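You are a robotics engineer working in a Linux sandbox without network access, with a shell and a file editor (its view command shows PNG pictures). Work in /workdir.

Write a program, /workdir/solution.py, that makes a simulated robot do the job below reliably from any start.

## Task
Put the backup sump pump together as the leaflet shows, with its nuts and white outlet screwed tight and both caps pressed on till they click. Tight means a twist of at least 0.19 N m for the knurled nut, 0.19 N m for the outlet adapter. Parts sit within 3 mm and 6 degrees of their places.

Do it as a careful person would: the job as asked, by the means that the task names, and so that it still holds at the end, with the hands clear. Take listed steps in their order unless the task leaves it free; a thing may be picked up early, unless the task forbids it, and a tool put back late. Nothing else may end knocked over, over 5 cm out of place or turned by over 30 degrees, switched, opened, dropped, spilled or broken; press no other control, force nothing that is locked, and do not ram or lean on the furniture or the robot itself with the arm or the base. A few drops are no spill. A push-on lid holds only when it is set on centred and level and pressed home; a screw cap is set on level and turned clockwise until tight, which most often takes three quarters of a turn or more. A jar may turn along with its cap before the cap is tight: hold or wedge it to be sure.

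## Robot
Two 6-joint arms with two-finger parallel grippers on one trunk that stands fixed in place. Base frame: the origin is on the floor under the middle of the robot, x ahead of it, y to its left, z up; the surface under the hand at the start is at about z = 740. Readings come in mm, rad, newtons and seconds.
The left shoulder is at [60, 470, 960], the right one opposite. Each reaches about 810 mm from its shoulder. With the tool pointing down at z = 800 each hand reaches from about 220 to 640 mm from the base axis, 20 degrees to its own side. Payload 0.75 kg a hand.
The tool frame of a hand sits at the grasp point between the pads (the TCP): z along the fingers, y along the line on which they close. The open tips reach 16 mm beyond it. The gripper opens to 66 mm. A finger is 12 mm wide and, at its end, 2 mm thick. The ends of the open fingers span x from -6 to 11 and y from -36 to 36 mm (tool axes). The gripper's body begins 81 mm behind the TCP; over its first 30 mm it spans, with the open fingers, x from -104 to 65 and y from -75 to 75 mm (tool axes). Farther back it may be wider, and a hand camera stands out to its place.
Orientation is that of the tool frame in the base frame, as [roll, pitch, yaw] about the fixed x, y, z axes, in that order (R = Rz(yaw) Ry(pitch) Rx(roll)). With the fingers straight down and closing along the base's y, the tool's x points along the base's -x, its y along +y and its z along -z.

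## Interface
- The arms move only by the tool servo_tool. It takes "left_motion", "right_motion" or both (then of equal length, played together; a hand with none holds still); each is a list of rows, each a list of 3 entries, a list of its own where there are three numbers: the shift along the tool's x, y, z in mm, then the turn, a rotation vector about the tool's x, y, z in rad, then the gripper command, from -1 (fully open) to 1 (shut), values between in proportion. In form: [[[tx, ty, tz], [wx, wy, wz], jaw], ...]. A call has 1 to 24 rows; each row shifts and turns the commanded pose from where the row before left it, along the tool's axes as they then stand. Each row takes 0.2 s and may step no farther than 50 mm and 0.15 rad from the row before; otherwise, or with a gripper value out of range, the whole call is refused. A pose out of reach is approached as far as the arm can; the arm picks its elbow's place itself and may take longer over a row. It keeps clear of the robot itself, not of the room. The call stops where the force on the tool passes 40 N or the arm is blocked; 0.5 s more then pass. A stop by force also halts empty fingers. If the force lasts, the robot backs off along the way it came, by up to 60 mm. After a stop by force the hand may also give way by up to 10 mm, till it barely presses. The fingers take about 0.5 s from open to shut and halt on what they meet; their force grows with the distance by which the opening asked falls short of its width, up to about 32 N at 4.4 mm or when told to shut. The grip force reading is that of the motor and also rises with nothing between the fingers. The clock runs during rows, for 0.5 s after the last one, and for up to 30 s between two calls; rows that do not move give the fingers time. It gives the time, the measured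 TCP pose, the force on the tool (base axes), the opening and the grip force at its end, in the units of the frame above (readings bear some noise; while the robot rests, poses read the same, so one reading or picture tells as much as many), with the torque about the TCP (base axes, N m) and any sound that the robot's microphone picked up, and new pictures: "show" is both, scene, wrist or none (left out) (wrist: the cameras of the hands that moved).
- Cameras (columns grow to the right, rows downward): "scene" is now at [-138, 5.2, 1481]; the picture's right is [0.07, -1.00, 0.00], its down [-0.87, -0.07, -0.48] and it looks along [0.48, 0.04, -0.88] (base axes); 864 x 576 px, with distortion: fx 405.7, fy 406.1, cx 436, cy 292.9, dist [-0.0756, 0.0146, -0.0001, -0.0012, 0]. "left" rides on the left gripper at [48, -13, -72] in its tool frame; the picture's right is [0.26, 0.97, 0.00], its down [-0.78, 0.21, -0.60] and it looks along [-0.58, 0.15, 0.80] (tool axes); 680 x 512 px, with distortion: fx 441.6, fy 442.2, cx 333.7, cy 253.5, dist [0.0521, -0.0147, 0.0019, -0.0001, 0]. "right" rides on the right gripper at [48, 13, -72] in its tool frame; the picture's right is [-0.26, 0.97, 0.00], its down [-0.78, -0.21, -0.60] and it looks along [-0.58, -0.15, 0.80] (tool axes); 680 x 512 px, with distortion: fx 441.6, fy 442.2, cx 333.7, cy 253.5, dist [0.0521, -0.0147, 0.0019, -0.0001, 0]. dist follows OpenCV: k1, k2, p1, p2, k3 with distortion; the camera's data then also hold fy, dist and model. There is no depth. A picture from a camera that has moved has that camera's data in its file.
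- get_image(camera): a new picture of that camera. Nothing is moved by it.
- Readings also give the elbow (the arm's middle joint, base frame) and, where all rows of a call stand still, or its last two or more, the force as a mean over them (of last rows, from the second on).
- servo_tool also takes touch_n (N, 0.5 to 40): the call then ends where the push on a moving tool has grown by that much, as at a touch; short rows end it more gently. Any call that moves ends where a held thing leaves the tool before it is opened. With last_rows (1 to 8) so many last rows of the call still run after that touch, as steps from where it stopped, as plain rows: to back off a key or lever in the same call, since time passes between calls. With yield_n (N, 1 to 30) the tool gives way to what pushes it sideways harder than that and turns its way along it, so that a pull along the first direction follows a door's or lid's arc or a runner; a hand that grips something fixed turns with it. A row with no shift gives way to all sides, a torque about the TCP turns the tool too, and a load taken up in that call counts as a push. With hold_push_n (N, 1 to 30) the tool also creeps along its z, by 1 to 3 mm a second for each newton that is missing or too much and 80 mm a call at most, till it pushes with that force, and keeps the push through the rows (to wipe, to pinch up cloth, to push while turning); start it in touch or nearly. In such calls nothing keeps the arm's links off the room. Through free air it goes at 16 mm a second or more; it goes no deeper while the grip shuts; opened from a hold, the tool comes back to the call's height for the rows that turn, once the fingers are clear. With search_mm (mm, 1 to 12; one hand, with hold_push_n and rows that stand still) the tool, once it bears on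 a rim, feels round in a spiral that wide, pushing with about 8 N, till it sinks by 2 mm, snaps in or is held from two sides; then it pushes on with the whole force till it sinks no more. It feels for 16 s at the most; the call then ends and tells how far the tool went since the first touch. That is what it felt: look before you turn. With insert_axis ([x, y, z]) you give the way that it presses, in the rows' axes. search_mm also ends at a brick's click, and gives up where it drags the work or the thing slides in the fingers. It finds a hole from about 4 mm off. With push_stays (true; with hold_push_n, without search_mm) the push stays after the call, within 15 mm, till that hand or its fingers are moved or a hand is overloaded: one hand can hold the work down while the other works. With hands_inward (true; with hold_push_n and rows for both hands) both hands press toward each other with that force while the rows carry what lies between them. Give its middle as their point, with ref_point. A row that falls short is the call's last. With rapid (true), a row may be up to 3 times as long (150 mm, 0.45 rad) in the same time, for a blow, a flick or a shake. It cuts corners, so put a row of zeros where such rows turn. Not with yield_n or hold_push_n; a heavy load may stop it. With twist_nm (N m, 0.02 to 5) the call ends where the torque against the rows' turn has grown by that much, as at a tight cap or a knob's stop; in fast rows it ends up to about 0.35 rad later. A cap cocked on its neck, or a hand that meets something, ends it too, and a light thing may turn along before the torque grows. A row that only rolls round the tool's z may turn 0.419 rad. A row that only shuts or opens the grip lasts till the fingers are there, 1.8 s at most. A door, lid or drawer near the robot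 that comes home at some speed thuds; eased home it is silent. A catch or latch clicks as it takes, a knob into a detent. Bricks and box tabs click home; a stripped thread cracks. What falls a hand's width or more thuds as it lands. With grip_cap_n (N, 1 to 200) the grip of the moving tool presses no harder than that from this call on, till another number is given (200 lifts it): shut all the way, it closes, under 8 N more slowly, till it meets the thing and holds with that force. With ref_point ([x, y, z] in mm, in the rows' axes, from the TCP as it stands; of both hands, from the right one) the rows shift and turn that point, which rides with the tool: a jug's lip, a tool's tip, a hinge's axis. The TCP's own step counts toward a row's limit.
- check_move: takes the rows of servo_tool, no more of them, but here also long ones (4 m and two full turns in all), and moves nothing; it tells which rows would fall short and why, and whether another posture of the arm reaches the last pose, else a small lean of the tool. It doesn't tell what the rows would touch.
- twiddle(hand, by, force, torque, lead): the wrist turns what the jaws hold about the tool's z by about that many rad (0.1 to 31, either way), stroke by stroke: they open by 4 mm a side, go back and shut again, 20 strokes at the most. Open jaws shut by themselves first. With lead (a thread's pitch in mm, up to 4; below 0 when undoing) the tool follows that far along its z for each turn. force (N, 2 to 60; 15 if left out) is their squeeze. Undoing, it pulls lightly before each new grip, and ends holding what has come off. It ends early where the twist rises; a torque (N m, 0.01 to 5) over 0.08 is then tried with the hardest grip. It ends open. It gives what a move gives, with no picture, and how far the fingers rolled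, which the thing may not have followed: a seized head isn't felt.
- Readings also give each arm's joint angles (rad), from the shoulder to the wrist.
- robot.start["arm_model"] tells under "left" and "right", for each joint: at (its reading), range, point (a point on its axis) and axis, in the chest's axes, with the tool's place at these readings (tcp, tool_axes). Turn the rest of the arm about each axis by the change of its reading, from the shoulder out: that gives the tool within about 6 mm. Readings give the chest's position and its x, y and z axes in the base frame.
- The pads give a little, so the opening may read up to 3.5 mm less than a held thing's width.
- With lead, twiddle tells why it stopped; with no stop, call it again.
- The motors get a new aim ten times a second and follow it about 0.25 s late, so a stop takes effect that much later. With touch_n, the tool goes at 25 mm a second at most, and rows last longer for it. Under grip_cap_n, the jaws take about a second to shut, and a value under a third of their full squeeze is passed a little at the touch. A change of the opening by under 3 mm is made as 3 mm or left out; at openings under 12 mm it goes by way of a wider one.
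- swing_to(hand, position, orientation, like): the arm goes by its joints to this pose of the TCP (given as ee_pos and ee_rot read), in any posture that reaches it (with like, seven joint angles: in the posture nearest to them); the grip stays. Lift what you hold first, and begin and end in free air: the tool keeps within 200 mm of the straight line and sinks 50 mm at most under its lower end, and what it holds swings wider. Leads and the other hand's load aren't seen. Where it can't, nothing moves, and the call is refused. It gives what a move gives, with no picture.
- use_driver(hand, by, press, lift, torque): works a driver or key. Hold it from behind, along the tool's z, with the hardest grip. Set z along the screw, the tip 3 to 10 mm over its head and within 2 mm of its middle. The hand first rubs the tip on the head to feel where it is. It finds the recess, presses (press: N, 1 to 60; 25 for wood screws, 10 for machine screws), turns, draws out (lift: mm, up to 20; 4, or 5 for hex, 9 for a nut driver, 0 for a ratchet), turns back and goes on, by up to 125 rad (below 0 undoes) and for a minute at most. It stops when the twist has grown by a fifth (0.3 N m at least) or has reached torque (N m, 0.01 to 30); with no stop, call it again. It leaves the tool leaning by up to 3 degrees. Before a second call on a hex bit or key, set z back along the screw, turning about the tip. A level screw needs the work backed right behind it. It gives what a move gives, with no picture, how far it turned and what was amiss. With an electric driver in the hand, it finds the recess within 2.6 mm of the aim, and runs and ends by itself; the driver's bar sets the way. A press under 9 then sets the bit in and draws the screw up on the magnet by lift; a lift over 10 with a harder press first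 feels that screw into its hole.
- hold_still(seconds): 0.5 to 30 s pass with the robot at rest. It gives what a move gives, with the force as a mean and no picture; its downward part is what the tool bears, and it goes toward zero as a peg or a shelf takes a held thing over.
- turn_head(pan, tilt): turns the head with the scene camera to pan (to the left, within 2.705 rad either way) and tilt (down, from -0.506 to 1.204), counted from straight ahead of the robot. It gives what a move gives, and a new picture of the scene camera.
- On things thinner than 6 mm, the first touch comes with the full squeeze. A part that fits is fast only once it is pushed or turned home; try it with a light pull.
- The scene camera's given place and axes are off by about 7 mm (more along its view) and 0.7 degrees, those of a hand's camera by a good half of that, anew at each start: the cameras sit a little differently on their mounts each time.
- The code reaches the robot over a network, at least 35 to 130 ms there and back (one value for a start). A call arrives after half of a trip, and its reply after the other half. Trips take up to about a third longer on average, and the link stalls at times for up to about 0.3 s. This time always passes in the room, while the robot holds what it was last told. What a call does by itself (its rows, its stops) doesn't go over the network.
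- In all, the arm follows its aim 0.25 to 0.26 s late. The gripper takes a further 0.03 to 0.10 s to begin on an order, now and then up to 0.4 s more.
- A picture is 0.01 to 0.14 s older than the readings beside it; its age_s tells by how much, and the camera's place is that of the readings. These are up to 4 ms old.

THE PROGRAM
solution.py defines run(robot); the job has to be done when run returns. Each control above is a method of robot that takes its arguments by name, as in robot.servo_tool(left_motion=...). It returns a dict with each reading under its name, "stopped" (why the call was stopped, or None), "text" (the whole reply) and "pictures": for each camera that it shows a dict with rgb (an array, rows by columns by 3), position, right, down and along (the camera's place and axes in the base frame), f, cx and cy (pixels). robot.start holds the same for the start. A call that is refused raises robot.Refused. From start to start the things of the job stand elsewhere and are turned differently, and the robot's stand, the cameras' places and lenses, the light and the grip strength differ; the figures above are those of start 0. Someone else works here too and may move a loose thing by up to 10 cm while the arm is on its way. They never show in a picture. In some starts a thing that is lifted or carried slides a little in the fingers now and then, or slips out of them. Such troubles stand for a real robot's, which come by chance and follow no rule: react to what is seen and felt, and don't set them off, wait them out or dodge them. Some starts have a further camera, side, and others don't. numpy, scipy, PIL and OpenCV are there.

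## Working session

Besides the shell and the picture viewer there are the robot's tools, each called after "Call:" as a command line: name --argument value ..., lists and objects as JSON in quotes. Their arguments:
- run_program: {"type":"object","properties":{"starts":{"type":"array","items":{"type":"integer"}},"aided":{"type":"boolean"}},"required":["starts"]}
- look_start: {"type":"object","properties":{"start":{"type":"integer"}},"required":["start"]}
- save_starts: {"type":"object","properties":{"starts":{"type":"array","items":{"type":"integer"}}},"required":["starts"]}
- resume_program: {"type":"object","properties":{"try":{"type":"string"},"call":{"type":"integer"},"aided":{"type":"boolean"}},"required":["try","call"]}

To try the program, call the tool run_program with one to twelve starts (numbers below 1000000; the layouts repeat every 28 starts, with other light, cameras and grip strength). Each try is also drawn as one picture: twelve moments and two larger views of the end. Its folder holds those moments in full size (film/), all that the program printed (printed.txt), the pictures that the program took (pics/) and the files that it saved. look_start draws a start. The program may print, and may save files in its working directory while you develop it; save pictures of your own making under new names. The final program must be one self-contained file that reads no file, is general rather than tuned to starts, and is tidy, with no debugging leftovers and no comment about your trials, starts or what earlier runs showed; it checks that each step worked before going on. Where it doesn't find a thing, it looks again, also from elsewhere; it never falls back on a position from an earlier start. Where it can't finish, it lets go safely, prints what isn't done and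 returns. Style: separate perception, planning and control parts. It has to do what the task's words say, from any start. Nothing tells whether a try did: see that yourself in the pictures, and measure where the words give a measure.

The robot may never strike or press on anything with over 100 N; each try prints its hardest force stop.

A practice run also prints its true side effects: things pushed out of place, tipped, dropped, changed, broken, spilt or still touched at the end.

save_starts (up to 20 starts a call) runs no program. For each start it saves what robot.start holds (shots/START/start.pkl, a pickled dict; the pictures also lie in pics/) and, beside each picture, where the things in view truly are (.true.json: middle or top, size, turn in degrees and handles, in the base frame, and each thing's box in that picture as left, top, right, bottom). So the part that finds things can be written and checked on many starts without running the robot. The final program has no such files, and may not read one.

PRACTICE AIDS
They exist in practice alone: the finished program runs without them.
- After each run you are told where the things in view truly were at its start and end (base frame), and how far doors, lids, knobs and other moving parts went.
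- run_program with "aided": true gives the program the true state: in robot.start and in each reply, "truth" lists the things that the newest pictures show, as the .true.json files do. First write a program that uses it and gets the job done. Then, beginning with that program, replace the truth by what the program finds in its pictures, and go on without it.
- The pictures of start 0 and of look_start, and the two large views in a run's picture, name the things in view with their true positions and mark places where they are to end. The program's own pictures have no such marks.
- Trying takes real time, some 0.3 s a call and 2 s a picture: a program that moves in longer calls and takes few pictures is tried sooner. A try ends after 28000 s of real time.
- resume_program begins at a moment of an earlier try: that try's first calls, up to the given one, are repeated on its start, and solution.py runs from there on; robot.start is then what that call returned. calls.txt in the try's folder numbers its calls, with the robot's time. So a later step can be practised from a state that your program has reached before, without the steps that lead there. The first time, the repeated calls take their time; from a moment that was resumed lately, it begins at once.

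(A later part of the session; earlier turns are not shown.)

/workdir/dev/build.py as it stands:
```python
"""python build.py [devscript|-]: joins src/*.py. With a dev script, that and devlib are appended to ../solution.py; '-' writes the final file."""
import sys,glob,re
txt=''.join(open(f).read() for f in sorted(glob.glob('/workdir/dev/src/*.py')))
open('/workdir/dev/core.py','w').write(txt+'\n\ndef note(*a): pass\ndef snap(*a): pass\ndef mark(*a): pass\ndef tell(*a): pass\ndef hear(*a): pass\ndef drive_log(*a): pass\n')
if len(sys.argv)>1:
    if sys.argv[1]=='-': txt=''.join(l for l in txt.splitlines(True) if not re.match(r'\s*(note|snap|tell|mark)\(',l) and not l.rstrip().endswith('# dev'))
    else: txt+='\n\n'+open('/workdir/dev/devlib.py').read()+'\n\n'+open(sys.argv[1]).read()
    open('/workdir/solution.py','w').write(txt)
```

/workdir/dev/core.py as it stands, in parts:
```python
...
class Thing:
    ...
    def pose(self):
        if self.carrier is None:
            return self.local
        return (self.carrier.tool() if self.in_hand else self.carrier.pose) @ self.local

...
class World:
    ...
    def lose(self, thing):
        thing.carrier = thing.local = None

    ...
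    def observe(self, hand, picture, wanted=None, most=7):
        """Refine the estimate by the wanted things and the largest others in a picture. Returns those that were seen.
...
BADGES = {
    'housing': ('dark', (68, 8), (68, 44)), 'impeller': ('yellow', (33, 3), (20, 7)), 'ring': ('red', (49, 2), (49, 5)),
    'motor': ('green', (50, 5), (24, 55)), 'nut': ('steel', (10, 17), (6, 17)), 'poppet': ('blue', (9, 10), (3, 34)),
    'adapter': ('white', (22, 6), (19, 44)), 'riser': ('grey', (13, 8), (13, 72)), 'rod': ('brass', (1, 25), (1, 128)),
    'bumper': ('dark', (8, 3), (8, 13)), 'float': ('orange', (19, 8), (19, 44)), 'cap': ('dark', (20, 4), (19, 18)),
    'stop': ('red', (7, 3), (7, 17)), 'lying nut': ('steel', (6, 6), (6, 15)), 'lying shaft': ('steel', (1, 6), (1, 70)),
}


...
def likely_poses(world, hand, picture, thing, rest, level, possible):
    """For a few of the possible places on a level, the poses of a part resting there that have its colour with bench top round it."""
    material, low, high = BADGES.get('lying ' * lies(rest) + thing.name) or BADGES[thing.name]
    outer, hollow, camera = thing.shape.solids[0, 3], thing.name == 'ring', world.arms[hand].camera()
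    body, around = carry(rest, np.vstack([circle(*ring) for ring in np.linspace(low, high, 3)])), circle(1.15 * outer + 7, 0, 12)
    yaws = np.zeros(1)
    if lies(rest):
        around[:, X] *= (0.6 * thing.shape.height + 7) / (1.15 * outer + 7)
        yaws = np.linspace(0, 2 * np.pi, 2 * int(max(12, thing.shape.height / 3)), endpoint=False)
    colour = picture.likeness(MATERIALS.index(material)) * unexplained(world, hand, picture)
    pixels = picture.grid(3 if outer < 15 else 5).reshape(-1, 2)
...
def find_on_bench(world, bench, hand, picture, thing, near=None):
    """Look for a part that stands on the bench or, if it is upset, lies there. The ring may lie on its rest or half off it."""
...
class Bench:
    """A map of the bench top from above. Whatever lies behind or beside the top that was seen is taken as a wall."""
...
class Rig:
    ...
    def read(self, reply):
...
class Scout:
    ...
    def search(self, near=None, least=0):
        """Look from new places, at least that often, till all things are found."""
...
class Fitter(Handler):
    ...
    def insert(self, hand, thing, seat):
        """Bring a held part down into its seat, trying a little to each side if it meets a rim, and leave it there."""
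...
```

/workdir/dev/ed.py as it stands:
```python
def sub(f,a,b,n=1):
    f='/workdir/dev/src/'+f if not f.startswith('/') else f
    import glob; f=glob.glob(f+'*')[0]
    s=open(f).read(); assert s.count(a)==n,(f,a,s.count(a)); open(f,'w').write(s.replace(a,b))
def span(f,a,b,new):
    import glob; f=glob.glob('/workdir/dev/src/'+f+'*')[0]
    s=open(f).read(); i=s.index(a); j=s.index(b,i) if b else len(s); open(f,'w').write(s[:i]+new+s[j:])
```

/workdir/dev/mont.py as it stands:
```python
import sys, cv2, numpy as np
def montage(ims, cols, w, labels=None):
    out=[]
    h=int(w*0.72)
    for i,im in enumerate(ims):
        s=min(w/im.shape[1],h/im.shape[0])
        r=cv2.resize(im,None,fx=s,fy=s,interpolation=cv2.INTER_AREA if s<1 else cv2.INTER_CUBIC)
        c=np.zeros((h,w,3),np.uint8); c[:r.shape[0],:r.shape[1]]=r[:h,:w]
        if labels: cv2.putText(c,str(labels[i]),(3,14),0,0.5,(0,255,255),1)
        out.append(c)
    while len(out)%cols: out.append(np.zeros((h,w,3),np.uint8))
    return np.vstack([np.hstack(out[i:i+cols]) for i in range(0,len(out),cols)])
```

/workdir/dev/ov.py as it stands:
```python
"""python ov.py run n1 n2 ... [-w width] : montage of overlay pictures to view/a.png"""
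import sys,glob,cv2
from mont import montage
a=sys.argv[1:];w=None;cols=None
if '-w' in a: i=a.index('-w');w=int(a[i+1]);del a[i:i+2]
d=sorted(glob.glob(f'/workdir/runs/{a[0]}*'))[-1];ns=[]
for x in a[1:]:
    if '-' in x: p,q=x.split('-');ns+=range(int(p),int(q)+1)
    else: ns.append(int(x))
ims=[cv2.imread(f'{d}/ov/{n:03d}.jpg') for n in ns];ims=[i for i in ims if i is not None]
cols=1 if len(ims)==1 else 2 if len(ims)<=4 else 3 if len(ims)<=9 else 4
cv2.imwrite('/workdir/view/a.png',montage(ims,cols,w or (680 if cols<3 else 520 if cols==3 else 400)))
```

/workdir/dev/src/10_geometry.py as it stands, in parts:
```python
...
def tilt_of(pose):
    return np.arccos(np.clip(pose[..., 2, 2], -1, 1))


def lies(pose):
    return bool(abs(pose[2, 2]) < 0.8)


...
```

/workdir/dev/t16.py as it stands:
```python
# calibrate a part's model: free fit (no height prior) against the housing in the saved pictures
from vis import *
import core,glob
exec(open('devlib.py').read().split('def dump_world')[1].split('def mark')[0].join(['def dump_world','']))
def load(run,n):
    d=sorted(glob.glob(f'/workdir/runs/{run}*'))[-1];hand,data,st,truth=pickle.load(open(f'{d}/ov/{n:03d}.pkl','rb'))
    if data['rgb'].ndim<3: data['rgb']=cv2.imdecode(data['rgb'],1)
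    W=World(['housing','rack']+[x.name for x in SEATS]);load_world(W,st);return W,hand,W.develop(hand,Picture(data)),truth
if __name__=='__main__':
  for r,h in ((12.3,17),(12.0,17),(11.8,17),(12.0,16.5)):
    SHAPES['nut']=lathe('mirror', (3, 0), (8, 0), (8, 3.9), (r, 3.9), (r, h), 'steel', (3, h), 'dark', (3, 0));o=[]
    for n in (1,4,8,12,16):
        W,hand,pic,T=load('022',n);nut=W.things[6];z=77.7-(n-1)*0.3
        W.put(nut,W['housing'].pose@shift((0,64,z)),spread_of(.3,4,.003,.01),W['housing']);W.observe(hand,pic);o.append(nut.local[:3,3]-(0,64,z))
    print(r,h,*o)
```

```bash
cd /workdir/dev; awk '$1>=820 && $1<=930' ../runs/048_start14/log.txt | grep -E "\?|nut q|inspected| pic " | cut -c1-130; python ov.py 048_start14 116 117 119 120 -w 560; python - <<'EOF'
from t16 import *
for n in (116,117,120):
    W,hand,pic,T=load('048_start14',n);print([ (t['centre'],t['tilt']) for t in T if 'nut' in t['name']])
EOF
```

```text
 820.7         nut q0.81 c0.83 s0 n74 sh1.00
 820.7       ? nut [ 478.1 -100.3  752. ] t90 y14 q0.53 c0.52 s0 n27 sh1.00 b0.98
 820.7       ? nut [ 479.1 -102.8  752. ] t90 y29 q0.78 c0.57 s0 n27 sh1.00 b0.99
 820.7       ? nut [ 480.8 -105.   752. ] t90 y45 q0.54 c0.61 s0 n35 sh1.00 b0.99
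 820.7       ? nut [478.8 -98.3 752. ] t90 y42 q0.72 c0.62 s0 n32 sh1.00 b0.97
 820.7       ? nut [ 483.  -106.7  752. ] t90 y59 q0.69 c0.64 s0 n30 sh1.00 b0.98
 820.7       ? nut [495.6 -90.2 752. ] t90 y-135 q0.48 c0.54 s1 n55 sh1.00 b0.99
 820.7       ? nut [493.9 -84.9 752. ] t90 y-122 q0.59 c0.58 s2 n51 sh1.00 b0.98
 820.7       ? nut [492.8 -84.  752. ] t90 y-146 q0.61 c0.57 s0 n48 sh1.00 b0.97
 820.7       ? nut [493.5 -88.5 752. ] t90 y-120 q0.49 c0.50 s0 n54 sh1.00 b0.99
 820.7       ? nut [493.8 -84.9 752. ] t90 y-117 q0.54 c0.53 s0 n55 sh1.00 b0.99
 820.7       ? nut [493.4 -84.6 752. ] t90 y-120 q0.74 c0.58 s1 n52 sh1.00 b0.98
 820.7     pic 116 left seen float motor poppet nut rod adapter stop nut housing rack | miss
 840.2       ? nut [485.2 -98.5 740. ] t0 y0 q0.49 c0.91 s0 n64 sh1.00 b0.99
 840.2       ? nut [483.7 -98.6 740. ] t0 y0 q0.49 c0.91 s0 n64 sh1.00 b0.99
 840.2       ? nut [483.7 -98.5 740. ] t0 y0 q0.49 c0.91 s0 n64 sh1.00 b0.99
 840.2       ? nut [ 480.3 -101.3  752. ] t90 y29 q0.36 c0.78 s0 n108 sh1.00 b0.96
 840.2       ? nut [ 475.7 -102.5  752. ] t90 y23 q0.40 c0.78 s0 n108 sh1.00 b0.95
 840.2       ? nut [ 475.2 -102.   752. ] t90 y29 q0.41 c0.79 s0 n108 sh1.00 b0.96
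 840.2       ? nut [492.8 -99.1 752. ] t90 y149 q0.53 c0.57 s0 n58 sh1.00 b0.64
 840.2       ? nut [ 492.8 -103.6  752. ] t90 y154 q0.54 c0.65 s0 n52 sh1.00 b0.74
 840.2       ? nut [ 492.8 -103.6  752. ] t90 y154 q0.54 c0.64 s0 n52 sh1.00 b0.75
 840.2       ? nut [493.3 -97.8 752. ] t90 y165 q0.35 c0.56 s0 n64 sh1.00 b0.62
 840.2       ? nut [491.2 -98.  752. ] t90 y163 q0.46 c0.61 s0 n71 sh1.00 b0.69
 840.2       ? nut [ 492.2 -100.9  752. ] t90 y165 q0.40 c0.63 s0 n65 sh1.00 b0.77
 840.2       ? nut [496.5 -94.7 752. ] t90 y180 q0.37 c0.60 s0 n80 sh1.00 b0.71
 840.2       ? nut [494.7 -97.1 752. ] t90 y172 q0.53 c0.63 s0 n82 sh1.00 b0.73
 840.2       ? nut [ 493.3 -100.4  752. ] t90 y173 q0.50 c0.59 s0 n81 sh1.00 b0.71
 840.2       ? nut [495.6 -93.2 752. ] t90 y-165 q0.49 c0.77 s0 n83 sh1.00 b0.95
 840.2       ? nut [492.8 -96.  752. ] t90 y-161 q0.47 c0.75 s0 n83 sh1.00 b0.93
 840.2       ? nut [492.7 -95.9 752. ] t90 y-160 q0.47 c0.76 s0 n83 sh1.00 b0.94
 840.2       ? nut [494.5 -90.7 752. ] t90 y-150 q0.44 c0.78 s0 n81 sh1.00 b0.95
 840.2       ? nut [491.5 -93.9 752. ] t90 y-146 q0.45 c0.77 s0 n81 sh1.00 b0.94
 840.2       ? nut [491.5 -94.  752. ] t90 y-146 q0.45 c0.78 s0 n81 sh1.00 b0.95
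 840.2       ? nut [491.7 -88.1 752. ] t90 y-135 q0.38 c0.79 s0 n81 sh1.00 b0.96
 840.2       ? nut [488.9 -90.4 752. ] t90 y-125 q0.52 c0.81 s0 n83 sh1.00 b0.96
 840.2       ? nut [488.8 -91.1 752. ] t90 y-124 q0.51 c0.81 s0 n83 sh1.00 b0.96
 840.2       ? nut [493.  -87.7 752. ] t90 y-120 q0.44 c0.81 s0 n81 sh1.00 b0.96
 840.2       ? nut [487.8 -90.7 752. ] t90 y-117 q0.43 c0.81 s0 n82 sh1.00 b0.97
 840.2       ? nut [487.9 -90.7 752. ] t90 y-117 q0.42 c0.82 s0 n81 sh1.00 b0.96
 840.2       ? nut [489.3 -86.2 752. ] t90 y-105 q0.36 c0.76 s0 n81 sh1.00 b0.93
 840.2       ? nut [487.8 -89.5 752. ] t90 y-104 q0.47 c0.80 s0 n81 sh1.00 b0.94
 840.2       ? nut [486.4 -90.2 752. ] t90 y-108 q0.42 c0.80 s0 n80 sh1.00 b0.96
 840.2       ? nut [485.4 -85.4 752. ] t90 y-90 q0.46 c0.80 s0 n81 sh1.00 b0.96
 840.2       ? nut [485.  -89.8 752. ] t90 y-97 q0.44 c0.80 s0 n81 sh1.00 b0.95
 840.2       ? nut [485.  -89.8 752. ] t90 y-97 q0.44 c0.80 s0 n81 sh1.00 b0.95
 840.2       ? nut [483.2 -84.6 752. ] t90 y-75 q0.37 c0.60 s0 n80 sh1.00 b0.78
 840.2       ? nut [484.9 -86.9 752. ] t90 y-82 q0.47 c0.77 s0 n83 sh1.00 b0.94
 840.2       ? nut [482.3 -89.5 752. ] t90 y-81 q0.47 c0.76 s0 n83 sh1.00 b0.94
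 840.2       ? nut [481.3 -87.3 752. ] t90 y-60 q0.37 c0.62 s0 n83 sh1.00 b0.75
 840.2       ? nut [482.2 -87.9 752. ] t90 y-66 q0.36 c0.62 s0 n82 sh1.00 b0.75
 840.2       ? nut [482.2 -87.9 752. ] t90 y-66 q0.36 c0.62 s0 n82 sh1.00 b0.75
 840.2       ? nut [480.3 -89.4 752. ] t90 y-45 q0.51 c0.62 s0 n82 sh1.00 b0.70
 840.2       ? nut [477.8 -91.3 752. ] t90 y-55 q0.50 c0.61 s0 n82 sh1.00 b0.71
 840.2       ? nut [477.7 -91.4 752. ] t90 y-55 q0.48 c0.61 s0 n82 sh1.00 b0.71
 840.2       ? nut [478.6 -91.6 752. ] t90 y-30 q0.35 c0.61 s0 n59 sh1.00 b0.71
 840.2       ? nut [477.6 -94.1 752. ] t90 y-15 q0.38 c0.63 s0 n63 sh1.00 b0.72
 840.2       ? nut [474.5 -96.6 752. ] t90 y-13 q0.35 c0.64 s0 n66 sh1.00 b0.73
 840.2         nut q0.40 c0.69 s3 n108 sh1.00
 840.2     pic 117 right seen housing nut poppet motor | miss
 840.2   inspected nut False
 859.5         nut q0.87 c0.94 s0 n60 sh1.00
 859.5       ? nut [701.4 104.  740. ] t0 y0 q0.51 c0.69 s0 n26 sh0.77 b0.78
 859.5       ? nut [705.7 101.5 740. ] t0 y0 q0.54 c0.68 s0 n25 sh0.78 b0.75
 859.5       ? nut [705.7 100.6 740. ] t0 y0 q0.54 c0.68 s0 n25 sh0.79 b0.76
 859.5       ? nut [679.1 -45.1 740. ] t0 y0 q0.44 c0.52 s0 n33 sh1.00 b0.53
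 859.5       ? nut [683.7 -44.6 740. ] t0 y0 q0.43 c0.52 s0 n33 sh1.00 b0.53
 859.5       ? nut [683.8 -44.6 740. ] t0 y0 q0.44 c0.52 s0 n33 sh1.00 b0.53
 859.5       ? nut [692.6  99.1 752. ] t90 y0 q0.46 c0.70 s0 n38 sh0.60 b0.78
 859.5       ? nut [696.4  99.1 752. ] t90 y-6 q0.47 c0.74 s0 n39 sh0.60 b0.84
 859.5       ? nut [696.9 102.8 752. ] t90 y-8 q0.49 c0.77 s0 n39 sh0.61 b0.88
 859.5       ? nut [694.7  97.8 752. ] t90 y14 q0.55 c0.68 s1 n39 sh0.66 b0.76
 859.5       ? nut [696.1  97.9 752. ] t90 y2 q0.57 c0.69 s0 n39 sh0.68 b0.74
 859.5       ? nut [696.2  98.1 752. ] t90 y0 q0.59 c0.70 s0 n40 sh0.68 b0.75
 859.5       ? nut [695.8  95.3 752. ] t90 y29 q0.49 c0.73 s1 n40 sh0.80 b0.81
 859.5       ? nut [695.8  97.4 752. ] t90 y15 q0.49 c0.73 s0 n40 sh0.72 b0.79
 859.5       ? nut [695.9  97.5 752. ] t90 y11 q0.55 c0.75 s0 n38 sh0.70 b0.83
 859.5       ? nut [704.9  90.1 752. ] t90 y90 q0.43 c0.59 s0 n19 sh0.76 b0.63
 859.5       ? nut [707.6  90.4 752. ] t90 y105 q0.37 c0.63 s0 n17 sh0.79 b0.74
 859.5       ? nut [712.3  93.1 752. ] t90 y135 q0.42 c0.66 s0 n21 sh0.65 b0.81
 859.5       ? nut [714.   95.3 752. ] t90 y149 q0.45 c0.68 s0 n24 sh0.69 b0.82
 859.5       ? nut [712.   96.7 752. ] t90 y152 q0.43 c0.72 s0 n24 sh0.69 b0.87
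 859.5       ? nut [712.7  99.4 752. ] t90 y161 q0.45 c0.74 s0 n24 sh0.69 b0.87
 859.5       ? nut [715.   97.8 752. ] t90 y165 q0.49 c0.73 s0 n24 sh0.66 b0.85
 859.5       ? nut [713.3 101.2 752. ] t90 y167 q0.41 c0.73 s0 n24 sh0.62 b0.88
 859.5       ? nut [713.3 101.8 752. ] t90 y174 q0.38 c0.75 s0 n22 sh0.64 b0.87
 859.5       ? nut [713.6  99.1 752. ] t90 y180 q0.42 c0.65 s1 n23 sh0.50 b0.77
 859.5       ? nut [712.   94.6 752. ] t90 y163 q0.52 c0.60 s0 n24 sh0.38 b0.69
 859.5       ? nut [711.2  92.  752. ] t90 y152 q0.45 c0.70 s0 n22 sh0.67 b0.86
 859.5       ? nut [715.  103.3 752. ] t90 y-165 q0.41 c0.69 s0 n22 sh0.77 b0.81
 859.5       ? nut [712.4 100.1 752. ] t90 y-172 q0.52 c0.70 s0 n24 sh0.72 b0.81
 859.5       ? nut [713.1 100.8 752. ] t90 y-177 q0.45 c0.69 s0 n24 sh0.71 b0.80
 859.5       ? nut [712.3 108.  752. ] t90 y-135 q0.45 c0.63 s0 n25 sh0.88 b0.80
 859.5       ? nut [713.6 106.7 752. ] t90 y-124 q0.50 c0.63 s0 n22 sh0.90 b0.76
 859.5       ? nut [713.7 106.2 752. ] t90 y-124 q0.49 c0.65 s0 n23 sh0.87 b0.81
 859.5       ? nut [710.1 109.7 752. ] t90 y-120 q0.72 c0.61 s1 n13 sh0.79 b0.67
 859.5       ? nut [715.5 110.7 752. ] t90 y-103 q0.72 c0.59 s0 n13 sh0.78 b0.63
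 859.5       ? nut [715.5 111.1 752. ] t90 y-102 q0.65 c0.60 s0 n14 sh0.78 b0.64
 859.5       ? nut [707.6 110.7 752. ] t90 y-105 q0.74 c0.60 s0 n14 sh0.78 b0.64
 859.5       ? nut [715.5 110.9 752. ] t90 y-102 q0.65 c0.60 s0 n14 sh0.77 b0.63
 859.5       ? nut [715.4 110.9 752. ] t90 y-102 q0.74 c0.61 s0 n14 sh0.79 b0.66
 859.5       ? nut [704.9 111.1 752. ] t90 y-90 q0.43 c0.61 s0 n15 sh0.82 b0.66
 859.5       ? nut [714.1 109.1 752. ] t90 y-97 q0.48 c0.63 s0 n16 sh0.82 b0.69
 859.5       ? nut [714.3 108.5 752. ] t90 y-99 q0.42 c0.63 s0 n16 sh0.80 b0.70
 859.5       ? nut [699.6 109.7 752. ] t90 y-60 q0.37 c0.69 s0 n23 sh0.87 b0.86
 859.5       ? nut [705.5 112.3 752. ] t90 y-68 q0.40 c0.60 s0 n20 sh0.65 b0.60
 859.5       ? nut [714.2 110.3 752. ] t90 y-70 q0.40 c0.60 s0 n20 sh0.65 b0.60
 859.5       ? nut [697.4 108.  752. ] t90 y-45 q0.45 c0.72 s0 n43 sh0.74 b0.88
 859.5       ? nut [696.9 108.  752. ] t90 y-33 q0.48 c0.76 s0 n43 sh0.71 b0.88
 859.5       ? nut [697.2 106.8 752. ] t90 y-28 q0.53 c0.73 s1 n40 sh0.66 b0.79
 859.5       ? nut [695.8 105.8 752. ] t90 y-30 q0.47 c0.76 s0 n42 sh0.71 b0.88
 859.5       ? nut [697.2 106.9 752. ] t90 y-25 q0.55 c0.77 s0 n40 sh0.69 b0.88
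 859.5       ? nut [697.2 106.9 752. ] t90 y-23 q0.57 c0.72 s0 n40 sh0.66 b0.78
 859.5       ? nut [694.7 103.3 752. ] t90 y-15 q0.52 c0.71 s0 n40 sh0.66 b0.78
 859.5       ? nut [697.1 107.6 752. ] t90 y-12 q0.57 c0.72 s0 n43 sh0.64 b0.80
 859.5       ? nut [697.  107.7 752. ] t90 y-14 q0.53 c0.72 s0 n40 sh0.66 b0.78
 859.5       ? nut [693.8 -49.8 752. ] t90 y135 q0.39 c0.50 s0 n28 sh0.99 b0.54
 859.5       ? nut [688.9 -47.3 752. ] t90 y134 q0.47 c0.50 s0 n29 sh0.98 b0.54
 859.5       ? nut [688.4 -47.  752. ] t90 y136 q0.43 c0.51 s0 n29 sh0.98 b0.54
 859.5       ? nut [696.5 -45.1 752. ] t90 y165 q0.45 c0.52 s0 n29 sh0.96 b0.53
 859.5       ? nut [691.  -46.1 752. ] t90 y155 q0.42 c0.52 s0 n30 sh0.98 b0.52
 859.5       ? nut [696.2 -48.8 752. ] t90 y180 q0.40 c0.51 s0 n31 sh0.99 b0.52
 859.5       ? nut [678.9 -35.  752. ] t90 y-45 q0.41 c0.50 s0 n47 sh0.99 b0.50
 859.5       ? nut [676.9 -35.5 752. ] t90 y-39 q0.54 c0.51 s0 n43 sh0.95 b0.49
 859.5       ? nut [676.5 -36.1 752. ] t90 y-35 q0.45 c0.52 s0 n49 sh0.90 b0.49
 859.5       ? nut [675.7 -32.5 752. ] t90 y-30 q0.53 c0.52 s0 n43 sh0.96 b0.50
 859.5     pic 118 left seen float motor riser poppet rod adapter stop nut housing rack | miss
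 868.1       ? nut [681.7 -90.9 752. ] t90 y0 q0.51 c0.54 s1 n39 sh1.00 b0.57
 868.1       ? nut [675.2 -91.  752. ] t90 y13 q0.44 c0.55 s0 n39 sh1.00 b0.56
 868.1       ? nut [675.2 -91.1 752. ] t90 y15 q0.51 c0.55 s0 n39 sh1.00 b0.57
 868.1       ? nut [681.8 -90.3 752. ] t90 y14 q0.52 c0.55 s0 n39 sh1.00 b0.57
 868.1       ? nut [675.2 -91.1 752. ] t90 y15 q0.51 c0.55 s0 n39 sh1.00 b0.57
 868.1       ? nut [675.2 -91.1 752. ] t90 y14 q0.51 c0.55 s0 n39 sh1.00 b0.57
 868.1       ? nut [686.7 -96.7 752. ] t90 y59 q0.45 c0.52 s0 n21 sh1.00 b0.45
 868.1       ? nut [699.4 -80.2 752. ] t90 y-135 q0.73 c0.54 s4 n32 sh1.00 b0.48
 868.1       ? nut [697.4 -81.8 752. ] t90 y-120 q0.79 c0.55 s2 n32 sh1.00 b0.51
 868.1       ? nut [688.6 -80.2 752. ] t90 y-105 q0.78 c0.55 s0 n32 sh1.00 b0.51
 868.1       ? nut [692.2 -80.4 752. ] t90 y-90 q0.79 c0.55 s0 n32 sh1.00 b0.51
 868.1       ? nut [689.4 -80.8 752. ] t90 y-75 q0.56 c0.53 s1 n16 sh1.00 b0.47
 868.1       ? nut [695.4 -78.8 752. ] t90 y-95 q0.79 c0.55 s0 n32 sh1.00 b0.51
 868.1     pic 119 left seen float bumper motor riser poppet nut rod stop housing rack | miss
 891.0         nut q0.34 c0.50 s2 n71 sh1.00
 891.0     pic 120 right seen cap nut poppet | miss
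 891.0   inspected nut False
 914.3       ? nut [ 519.7 -590.3  740. ] t0 y0 q0.51 c0.55 s0 n16 sh1.00 b0.60
 914.3       ? nut [ 519.5 -580.3  740. ] t0 y0 q0.51 c0.53 s0 n16 sh1.00 b0.60
 914.3       ? nut [ 519.9 -580.1  740. ] t0 y0 q0.51 c0.53 s0 n16 sh1.00 b0.60
 914.3     pic 121 left seen float riser rod adapter stop housing rack | miss
 921.3       ? nut [739.4 313.1 740. ] t0 y0 q0.50 c0.54 s0 n30 sh1.00 b0.58
 921.3       ? nut [741.4 310.4 740. ] t0 y0 q0.50 c0.54 s0 n30 sh1.00 b0.58
 921.3       ? nut [741.4 310.4 740. ] t0 y0 q0.50 c0.54 s0 n30 sh1.00 b0.58
 921.3       ? nut [733.2 312.3 752. ] t90 y0 q0.42 c0.55 s0 n45 sh1.00 b0.54
 921.3       ? nut [733.3 311.5 752. ] t90 y-9 q0.42 c0.55 s0 n45 sh1.00 b0.54
 921.3       ? nut [733.2 311.5 752. ] t90 y-9 q0.41 c0.55 s0 n46 sh1.00 b0.54
 921.3       ? nut [733.6 309.6 752. ] t90 y14 q0.46 c0.54 s2 n46 sh1.00 b0.53
 921.3       ? nut [733.4 311.7 752. ] t90 y-9 q0.42 c0.55 s0 n45 sh1.00 b0.54
 921.3       ? nut [733.2 311.6 752. ] t90 y-9 q0.48 c0.55 s0 n45 sh1.00 b0.54
 921.3       ? nut [743.2 305.1 752. ] t90 y59 q0.68 c0.53 s2 n35 sh1.00 b0.50
 921.3       ? nut [741.  302.1 752. ] t90 y74 q0.71 c0.51 s0 n35 sh1.00 b0.55
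 921.3       ? nut [744.7 304.8 752. ] t90 y90 q0.71 c0.51 s0 n35 sh1.00 b0.55
 921.3       ? nut [746.5 302.1 752. ] t90 y105 q0.66 c0.51 s2 n33 sh1.00 b0.55
 921.3       ? nut [734.6 317.5 752. ] t90 y-30 q0.45 c0.55 s0 n42 sh1.00 b0.56
 921.3       ? nut [734.1 316.7 752. ] t90 y-26 q0.46 c0.55 s0 n43 sh1.00 b0.55
 921.3       ? nut [734.1 316.4 752. ] t90 y-26 q0.48 c0.54 s0 n44 sh1.00 b0.54
 921.3       ? nut [738.3 316.9 752. ] t90 y-15 q0.39 c0.52 s1 n46 sh1.00 b0.54
 921.3       ? nut [740.  319.5 752. ] t90 y-35 q0.37 c0.53 s0 n47 sh1.00 b0.54
 921.3       ? nut [718.3 104.9 752. ] t90 y135 q0.37 c0.51 s0 n29 sh1.00 b0.43
 921.3       ? nut [720. 107. 752.] t90 y149 q0.42 c0.52 s0 n28 sh1.00 b0.41
 921.3       ? nut [719.8 114.1 752. ] t90 y160 q0.37 c0.50 s2 n28 sh1.00 b0.35
 921.3       ? nut [721. 115. 752.] t90 y-165 q0.43 c0.52 s2 n30 sh1.00 b0.42
 921.3       ? nut [720.1 114.8 752. ] t90 y172 q0.39 c0.52 s0 n30 sh1.00 b0.41
 921.3       ? nut [720.1 114.7 752. ] t90 y169 q0.39 c0.51 s0 n30 sh1.00 b0.41
 921.3       ? nut [701.8 117.5 752. ] t90 y-30 q0.45 c0.51 s0 n45 sh1.00 b0.35
 921.3       ? nut [704.5 119.9 752. ] t90 y-18 q0.44 c0.53 s1 n44 sh1.00 b0.34
 921.3       ? nut [704.8 122.4 752. ] t90 y-4 q0.48 c0.52 s0 n44 sh1.00 b0.35
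 921.3       ? nut [750.6 311.3 756.6] t180 y0 q0.36 c0.53 s0 n46 sh1.00 b0.56
 921.3       ? nut [747.  310.  756.6] t180 y-179 q0.41 c0.53 s0 n45 sh1.00 b0.56
 921.3     pic 122 left seen cap nut housing | miss
 929.2         nut q0.23 c0.38 s3 n92 sh1.00
 929.2     pic 123 left seen nut | miss
 929.2   inspected nut False
[([482.0, 102.0, 820.0], 0), ([480.0, -101.0, 748.0], 180), ([375.0, 131.0, 820.0], 0)]
[([482.0, 102.0, 820.0], 0), ([480.0, -101.0, 748.0], 180), ([375.0, 131.0, 820.0], 0)]
[([482.0, 102.0, 820.0], 0), ([480.0, -101.0, 748.0], 180), ([375.0, 131.0, 820.0], 0)]
```

View /workdir/view/a.png

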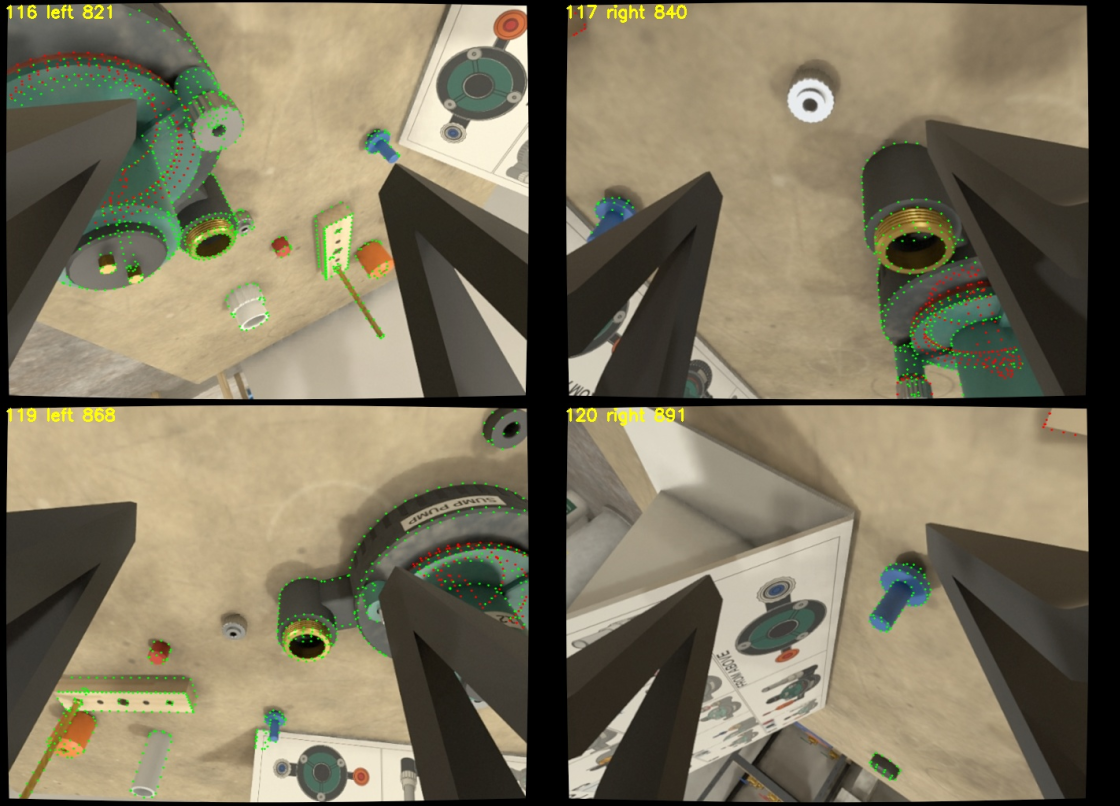

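```bash
cd /workdir/dev; sed -n '/^SHAPES/,$p' src/20_parts.py; sed -n '/    def resting/,/^def /p' src/20_parts.py
```

```text
SHAPES = {
    'housing': Shape(
        (0, 0, ['dark', (0, 0), (73, 0), (76, 3), (76, 43), (74, 46), (44, 46), (44, 50), (41, 50), (41, 22),
                (4.5, 22), (4.5, 2)]),
        (*OUTLET, ['dark', (0, 0), (25, 0), (25, 50), (19.6, 50), 'brass', (19.6, 60), (17.8, 62), (14.7, 62),
                   (14.7, 42), 'dark', (9, 42), (9, 10)]),
        (*SOCKET, ['dark', (0, 0), (15, 0), (15, 30), (6.5, 30), (4.7, 28.5), (4.7, 5)]),
        *[(x, y, ['dark', (2.8, 46), (2.8, 70), 'steel', (2.8, 83), (2, 84), (0, 84)]) for x, y in STUDS],
        boxes=[((70, -15, 0), (98, 15, 30), 0, 'dark'), ((-105, -9, 0), (-70, 9, 17), 0, 'dark')],
        solids=[(0, 0, 0, 76, 0, 22), (0, 0, 41, 76, 0, 46), (0, 0, 41, 44, 0, 50), (85, 0, 0, 17, 0, 30),
                (*OUTLET, 0, 25, 0, 42), (*OUTLET, 14.7, 25, 0, 50), (*OUTLET, 14.7, 19.6, 0, 62),
                (*SOCKET, 0, 15, 0, 30), (-82, 0, 0, 10, 0, 17), (-95, 0, 0, 10, 0, 17),
                *[(x, y, 0, 3, 0, 84) for x, y in STUDS]]),
    'shaft': lathe('mirror', (0, 0), (2.7, 0), (4, 1.5), (4, 74.5), 'steel', (2.7, 76), (0, 76)),
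    'impeller': lathe('yellow', (4.3, 0), (38, 0), (38, 3), (12, 3), (12, 18), 'mirror', (12, 34), 'dark', (12, 49.5),
                      (10, 52), (4.3, 52), (4.3, 0), solids=[(0, 0, 0, 38, 0, 14), (0, 0, 0, 12, 0, 52)]),
    'ring': lathe('red', (45.7, 0), (53, 0), (53, 6), (45.7, 6), (45.7, 0), solids=[(0, 0, 45.7, 53, 0, 6)]),
    'motor': Shape(
        (0, 0, ['green', (0, 0), (55, 0), (55, 5.5), (28, 5.5), (28, 60), (26, 62), (20, 62), 'dark', (20, 67), (0, 67)]),
        *[(x, y, ['green', (3.3, 0), (10, 0), (10, 20), (3.3, 20), 'dark', (3.3, 0)]) for x, y in STUDS],
        *[(x, y, ['brass', (2.9, 67), (2.9, 73), (0, 73)]) for x, y in PINS],
        solids=[(0, 0, 0, 55, 0, 12), (0, 0, 0, 28, 0, 62), (0, 0, 0, 20, 0, 67), (0, 0, 0, 11, 0, 73),
                *[(x, y, 0, 10, 0, 20) for x, y in STUDS]]),
    'nut': lathe('mirror', (3, 0), (8, 0), (8, 3.9), (12, 3.9), (12, 16.6), 'steel', (3, 16.6), 'dark', (3, 0)),
    'poppet': lathe('blue', (0, 0), (6.3, 0), (6.3, 8), (13.4, 8), (13.4, 12), (5.9, 12), (5.9, 37), (5, 38), (0, 38),
                    solids=[(0, 0, 0, 13.4, 0, 12), (0, 0, 0, 5.9, 0, 38)]),
    'adapter': lathe('white', (20, 0), (25.8, 0), (25.8, 24), (21.5, 24), (21.5, 47), (18, 47), (17, 45.5), (17, 25),
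                     (10.7, 25), 'dark', (10.7, 12), solids=[(0, 0, 0, 25.8, 0, 24), (0, 0, 0, 21.5, 0, 47)]),
    'riser': lathe('grey', (13, 0), (15.5, 0), (16.7, 1.2), (16.7, 78.8), (15.5, 80), (13, 80), (13, 0)),
    'rod': lathe('brass', (0, 0), (2.7, 0), (4, 1.5), (4, 18), (6.2, 18), (6.2, 21), (4, 21), (4, 133.5), (2.7, 135),
                 (0, 135), solids=[(0, 0, 0, 4, 0, 135), (0, 0, 0, 6.2, 18, 21)]),
    'bumper': lathe('dark', (4.3, 0), (11, 0), (11, 14), (4.3, 14), (4.3, 0)),
    'float': lathe('orange', (5.5, 0), (19, 0), (24, 5), (24, 45), (19, 50), (5.5, 50), (5.5, 0)),
    'cap': lathe('dark', (0, 0), (24.7, 0), (24.7, 17), (20, 20), (0, 20)),
    'stop': lathe('red', (0, 0), (10.4, 0), (10.4, 15.5), (8, 19), (0, 19)),
    'rack': Shape(
        *[(x, 0, ['dark', (radius, 22.05), (0, 22.05)]) for x, radius in ((-60, 4.5), (0, 7), (60, 4.5))],
        boxes=[((-85, -20, 21.5), (85, 20, 22), 0, 'wood'), ((-85, -20, 0), (85, 20, 21.5), 0, 'table')],
        solids=[(x, 0, 0, 23, 0, 22) for x in np.linspace(-70, 70, 7)]),
}
    def resting(self, tilt):
        """The pose in which the shape rests on a level top at a tilt, with its middle over the origin."""
        lowest = (self.rims[:, 2:4] @ (-np.sin(tilt), np.cos(tilt))).min() if tilt else 0.0
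        return shift((-self.height / 2 * np.sin(tilt), 0, -lowest)) @ turn(Y, tilt)

    def seen_at(self, tilt):
        """The shape as it looks at a tilt: polished faces mirror the bench top, unless they are turned up."""
        if tilt < 0.6 or not self.round:
            return self
        _, _, r0, z0, r1, z1, _ = self.faces.T
        turned_up = unit(np.c_[np.abs(z1 - z0), r0 - r1]) @ (np.sin(tilt), np.cos(tilt)) > 0.6
        shape = copy(self)
        shape.materials = np.where(np.isin(self.materials, (MIRROR, STEEL)), np.where(turned_up, STEEL, MIRROR), self.materials)
        return shape

    def distance(self, points):
        """Signed distance of points from the solids."""
        x, y, z = np.moveaxis(points.astype(np.float32), -1, 0)[..., None]
        cx, cy, inner, outer, low, high = self.solids.astype(np.float32).T
        radius = np.hypot(x - cx, y - cy)
        across = np.maximum(radius - outer, np.where(inner > 0, inner - radius, -np.inf))
        return corner_distance(across, np.maximum(z - high, low - z)).min(-1)

    def cast(self, origin, rays):
        """Distance along each ray to the shape (infinite for a miss) and the face that it meets."""
        x, y, r0, z0, r1, z1, _ = self.faces.T
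        ox, oy, (dx, dy, dz) = origin[0] - x, origin[1] - y, rays.T[:, :, None]
        flat = z0 == z1
        with np.errstate(all='ignore'):
            slope = np.where(flat, 0, (r1 - r0) / (z1 - z0))
            radius = r0 + slope * (origin[2] - z0)
            a, b = dx * dx + dy * dy - (slope * dz) ** 2, ox * dx + oy * dy - radius * slope * dz
            root = np.sqrt(b * b - a * (ox * ox + oy * oy - radius * radius))
            depth = np.full(a.shape, np.inf)
            for t in ((-b - root) / a, (-b + root) / a):
                z = origin[2] + t * dz
                depth = np.where(~flat & (t > 0) & ((z - z0) * (z - z1) <= 0) & (t < depth), t, depth)
            t = (z0 - origin[2]) / dz
            radius = np.hypot(ox + t * dx, oy + t * dy)
            depth = np.where(flat & (t > 0) & ((radius - r0) * (radius - r1) <= 0), t, depth)
            for low, high, axes in self.boxes:
                a, b = (low - origin @ axes) / (rays @ axes), (high - origin @ axes) / (rays @ axes)
                near, far = np.minimum(a, b).max(1), np.maximum(a, b).min(1)
                depth = np.c_[depth, np.where((near < far) & (near > 0), near, np.inf)]
        return depth.min(1), depth.argmin(1)

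    def outline(self, eye, step):
        """Points, tangents and outward normals of all lines that may show as edges from the eye."""
        lines = []

        def add(points, tangents, normals):
            lines.append(np.hstack(np.broadcast_arrays(points, tangents, normals)))

        def add_straight(start, end, normal):
            count = max(1, int(norm(end - start) / step))
            add(start + np.outer((np.arange(count) + 0.5) / count, end - start), unit(end - start), normal)

        for x, y, radius, z, outward, upward in self.rims:
            count = int(np.clip(2 * np.pi * radius / step, 8, 120))
            radial = heading((np.arange(count) + 0.5) * 2 * np.pi / count)
            add((x, y, z) + radius * radial, np.cross(UP, radial), outward * radial + upward * UP)
        for x, y, r0, z0, r1, z1, _ in self.faces:
            outward, upward = unit(np.array([z1 - z0, r0 - r1]))
            sight = eye - (x, y, z0)
            if outward > 0.2 and z1 - z0 > 0.7 * step:
                cosine = (r0 - upward * sight[2] / outward) / max(norm(sight[:2]), 1e-6)
                for radial in heading(bearing(sight) + np.arccos(cosine) * np.array([-1, 1])) if abs(cosine) < 1 else ():
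                    add_straight((x, y, z0) + r0 * radial, (x, y, z1) + r1 * radial, outward * radial + upward * UP)
        for low, high, axes in self.boxes:
            for a, b in itertools.combinations(np.array(list(itertools.product((0, 1), repeat=3))), 2):
                if np.abs(a - b).sum() == 1:
                    add_straight(axes @ np.where(a, high, low), axes @ np.where(b, high, low), axes @ unit(a + b - 1.0))
        return np.hsplit(np.vstack(lines), 3)


def lathe(*profile, solids=None):
```

```bash
cd /workdir/dev; grep -n -A3 "^FALLEN_TILTS" src/20_parts.py; cat > e8.py <<'EOF'
from ed import *
sub('45',"""'lying shaft': ('steel', (1, 6), (1, 70)),
""","""'lying shaft': ('steel', (1, 6), (1, 70)),
    'upturned nut': ('steel', (10, 4), (6, 0)),
""")
sub('45',"BADGES.get('lying ' * lies(rest) + thing.name) or BADGES[thing.name]","BADGES.get('lying ' * lies(rest) + 'upturned ' * upturned(rest) + thing.name) or BADGES[thing.name]")
EOF
grep -n -A3 "^def lies" src/*.py; python e8.py
python - <<'EOF'
import sys;sys.path.insert(0,'/workdir/dev')
from ed import *
import re
s=open('/workdir/dev/src/10_geometry.py').read()
m=re.search(r'def lies\(.*?\n\n\n',s,re.S);print(m[0])
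s=s.replace(m[0],m[0]+'def upturned(pose):\n    return bool(pose[2, 2] < -0.9)\n\n\n');open('/workdir/dev/src/10_geometry.py','w').write(s)
EOF
python build.py; cat > t52.py <<'EOF'
from t16 import *
import sys,time
run,name=sys.argv[1:3]
for n in map(int,sys.argv[3:]):
    W,hand,pic,T=load(run,n);th=[t for t in W.things if t.name==name and (t.local is None or t.loose and t.upset)][0];W.lose(th);th.decoys=[];W.observe(hand,pic);B=Bench();B.margin[:]=100
    t0=time.time();print(n,find_on_bench(W,B,hand,pic,th),th.known and (th.middle,np.degrees(tilt_of(th.pose))),'%.1fs'%(time.time()-t0))
EOF
python t52.py 048_start14 nut 116 117 118 119 127 128 139 140 141| grep -v "^ "
```

```text
128:FALLEN_TILTS = {'shaft': [90], 'impeller': [119], 'nut': [90, 180], 'poppet': [107], 'adapter': [90, 180], 'riser': [90],
129-                'rod': [91], 'bumper': [90], 'float': [90], 'cap': [90, 180], 'stop': [90, 180]}
130-
131-SHAPES = {
src/10_geometry.py:101:def lies(pose):
src/10_geometry.py-102-    return bool(abs(pose[2, 2]) < 0.8)
src/10_geometry.py-103-
src/10_geometry.py-104-
def lies(pose):
    return bool(abs(pose[2, 2]) < 0.8)



116 True (array([484.65, -97.49, 748.28]), np.float64(179.98669952501672)) 3.1s
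117 True (array([484.85, -97.15, 748.15]), np.float64(179.955654841349)) 4.8s
118 True (array([713.02, 102.18, 752.  ]), np.float64(89.96411221502937)) 2.8s
119 True (array([484.74, -97.82, 748.29]), np.float64(179.98491375186174)) 2.2s
127 True (array([485.09, -97.14, 748.29]), np.float64(179.99597812744074)) 3.1s
128 True (array([485.34, -97.2 , 748.13]), np.float64(179.95061167165332)) 5.2s
139 True (array([484.71, -97.43, 748.27]), np.float64(179.98188174925033)) 3.1s
140 True (array([485.2 , -97.67, 748.29]), np.float64(179.99057385924064)) 2.2s
141 True (array([485.48, -97.65, 748.17]), np.float64(179.96562076655934)) 3.5s
```

```bash
cd /workdir/dev; W=140 ./lg 048_start16 | sed -n '/^ 3[3-9][0-9]\./,/^ 46[0-9]\./p' | grep -v -E "TRUE|search \[" | cut -c1-140 | head -50; echo; W=140 ./lg 048_start16 | grep -E "leg motor|lowered|shut motor|slide" | sed -n '/leg motor/,/^ 9[0-9][0-9]/p' | head -30;  echo; W=140 ./lg 048_start16 | grep -B12 -A3 "SETBACK the cap"; W=140 ./lg 048_start11 | grep -B12 -A3 "SETBACK the adapter" | grep -v TRUE
```

```text
 331.1     pic 56 left seen housing float nut | miss
 331.1   settle [ 0.7  1.4 -0.6]
 332.2   settle [ 0.4  0.5 -0.7]
 333.7   shut housing 35.9 32.4
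 335.9   stop stopped in row 8 (left hand): the force on the tool passed its limit at 40 N (the readings are from after the  F [-2.8, 3.1, 4
 336.8   anchor None [ 0.1  0.   0.1 -0.2 -0.1  0.1] F [6.9, -7.0, 0.6] M [-0.1, 0.02, 0.06]
 339.0     pic 57 left seen housing nut | miss
 339.0   tug left 129.99 gone [-19.4  20.7   0. ] now [483.1 -39.6 739.9] -88.97
 339.0 drag plan [('l', 129), ('l', 155), ('l', 154), ('l', 153), ('l', 100)] []
 341.7   anchor None [-0.  -0.1 -0.   0.1  0.1 -0. ] F [-8.1, 7.7, -1.6] M [-0.1, -0.18, 0.07]
 344.8     pic 58 left seen housing nut riser | miss
 346.6     pic 59 left seen housing nut | miss
 346.6   settle [-0.8  1.1 -1.7]
 348.7     pic 60 left seen housing | miss
 348.7   settle [-0.2  0.6 -0.8]
 349.9   shut housing 35.4 32.3
 354.3     pic 61 left seen housing | miss
 354.3   tug left 129.7 gone [-25.9  24.6   0. ] now [458.4 -14.8 739.7] -85.62
 354.3 drag plan [('l', 129), ('l', 129), ('l', 155)] []
 357.4   shut housing 35.9 31.2
 361.9     pic 62 left seen housing | miss
 361.9   tug left 129.42 gone [-22.7  22.5   0. ] now [436.4   6.3 739.6] -82.5
 361.9 drag plan [('l', 129), ('l', 155)] []
 364.4   shut housing 35.9 31.7
 368.9     pic 63 left seen housing | miss
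 368.9   tug left 129.07 gone [-21.5  21.    0. ] now [415.4  26.2 739.5] -79.82
 368.9 drag plan [('r', -125), ('l', 100)] []
 389.9     pic 64 right seen housing | miss
 391.5   TURNS 0.63 0.63 0.73
 391.5     pic 65 right seen housing | miss
 391.5   settle [0.5 0.5 0.9]
 394.6     pic 66 right seen housing | miss
 394.6   settle [0.8 1.4 1.3]
 395.6   settle [-0.2  0.7 -0.5]
 396.6   shut housing 34.8 32.1
 401.1   TURNS 0.26 0.49 0.49
 401.1   TURNS 0.49 0.49 0.49
 401.1   TURNS 0.48 0.47 0.48
 401.1   TURNS 0.26 0.49 0.49
 401.1     pic 67 right seen | miss
 401.1 SETBACK the housing is not seen where it should be
 413.5     pic 68 right seen float nut motor riser nut stop ring housing rack | miss
 423.0     pic 69 right seen nut impeller motor riser nut stop nut ring housing | miss
 423.0 drag plan [('r', -125), ('l', 122)] []
 430.0   TURNS 0.39 0.75 0.75
 430.0   REGAINED housing
 430.0     pic 70 right seen | miss
 432.8     pic 71 right seen housing | miss
 432.8   settle [-0.2 -0.2 -0.3]
 434.9     pic 72 right seen housing | miss

 611.7 leg motor left goal 10.93 goal [3.8 3.8] lean 27.0
 623.0   shut motor 55.4 31.6
 623.0   slide [-29.4   5.8   0. ] torque 13.401558172747471 left [-29.4   5.8   0. ]
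 625.3   slide [-29.4   5.8   0. ] torque 12.71383701401141 left [-3.6 -2.1 -0.7]
 647.2   lowered [ 0.   1.2 31.1] tilt 0.17 [-4.4, 4.1, 10.2]
 655.5   lowered [ 4.3  0.3 33. ] tilt 0.21 [-0.1, -0.3, 8.4]
 665.4   lowered [ 4.8  0.3 32.8] tilt 0.12 [-2.8, 3.7, 7.7]
 672.3   lowered [-2.3  0.9 23.2] tilt 0.11 [-0.4, -0.2, -1.9]
 674.5   lowered [-0.4  0.   0.7] tilt 0.1 [-0.9, 4.8, 6.0]
 737.5   lowered [0.1 0.3 4.9] tilt 0.9 [0.6, -0.2, 5.1]
 877.9   lowered [ 1.4  0.6 10.9] tilt 0.74 [-0.2, 1.5, 13.2]
 883.8   lowered [ 0.4 -0.1  5.8] tilt 1.57 [0.4, -1.1, 8.6]
1027.9   lowered [0.4 0.1 5.7] tilt 1.38 [1.0, 1.7, 7.3]
1353.0   lowered [ 0.5 -0.   8. ] tilt 0.22 [0.0, -0.1, 2.5]
1354.5   lowered [ 0.3  0.2 -0.1] tilt 0.2 [-2.8, -4.4, 4.5]
1389.5   lowered [ 0.3 -0.   6.4] tilt 0.27 [1.3, 2.3, 9.5]
1480.6   lowered [-0.   0.4 12.9] tilt 0.23 [0.8, 1.6, 3.1]
1482.5   lowered [-0.2  0.2  0.3] tilt 0.17 [1.0, 0.9, 7.7]
1516.2   lowered [-2.7  1.6 13.5] tilt 1.11 [0.8, 2.3, 2.6]
1517.9   lowered [-3.   2.7 -0.6] tilt 1.68 [-2.5, -5.2, 2.8]
1558.9   lowered [ -0.   -0.5 101.7] tilt 0.04 [1.7, 3.8, 3.7]
1563.5   lowered [-0.2 -0.1  3.8] tilt 0.39 [-2.3, -4.9, 6.1]
1603.7   lowered [-0.1 -0.1 90.6] tilt 0.22 [1.0, 3.4, 2.2]
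1608.0   lowered [-0.  -0.8 -0. ] tilt 0.53 [-2.2, -5.4, 4.7]
1715.5   lowered [-0.2  0.4  4.3] tilt 0.21 [1.0, 0.7, 5.1]
1717.1   lowered [-0.4  0.5  1.8] tilt 0.37 [1.5, 0.1, 5.6]
1758.7   lowered [-0.3  0.1  1.8] tilt 0.3 [0.9, -1.7, 6.8]
1760.3   lowered [-0.2 -0.   1.6] tilt 0.33 [1.9, -3.6, 10.4]

1639.9   shut cap 48.3 31.9
1641.8     pic 270 left seen cap | miss riser1
1641.8   in hand [ 0.2 -0.   0.4  0.2  0.5 -0. ]
1650.7     pic 271 left seen nut riser motor cap adapter housing | miss
1652.6   REGAINED cap
1652.6     pic 272 left seen nut motor riser adapter housing | miss
1652.6   at [ 1.   0.9 24.8] tilt 0.33 [0. 0.]
1654.6   REGAINED cap
1654.6     pic 273 left seen adapter housing motor nut | miss
1654.6   at [ 0.5  0.5 12.9] tilt 0.44 [0. 0.]
1654.6   settle [ 0.6 -0.3 -1.1]
1660.4     pic 274 left seen adapter housing motor | miss nut1 cap1
1660.4 SETBACK the cap is not seen where it should be
1666.5 search [] right 79.06 [ 279.6 -155.8 1054.7]
1683.9     pic 275 right seen float nut motor riser nut rod adapter nut housing | miss cap1
1683.9 search [] right 27.01 [ 388.8 -268.9  904.2]
 949.9     pic 163 right seen adapter housing nut motor | miss
 949.9   at [ 1.9 -1.5 25.3] tilt 0.38 [2. 0.]
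 951.5     pic 164 right seen adapter housing nut motor | miss
 951.5   at [ 0.7 -0.4 16.5] tilt 0.3 [2. 0.]
 951.5   settle [-0.1  1.3  1.5]
 952.6   settle [0.  0.1 0.5]
 954.0   REGAINED adapter
 954.0     pic 165 right seen housing nut motor | miss
 954.0   lowered [ 0.9 -2.   7. ] tilt 0.1 [-0.9, -2.0, 2.8]
 959.3     pic 166 right seen housing motor rack | miss adapter1
 959.3 SETBACK the adapter is not seen where it should be
 961.7 search [] left 80.66 [379.4 311.8 904.2]
 978.9     pic 167 left seen float nut motor riser nut rod adapter stop housing rack | miss
 978.9 search [] left 26.93 [ 360.9  202.9 1054.7]
```

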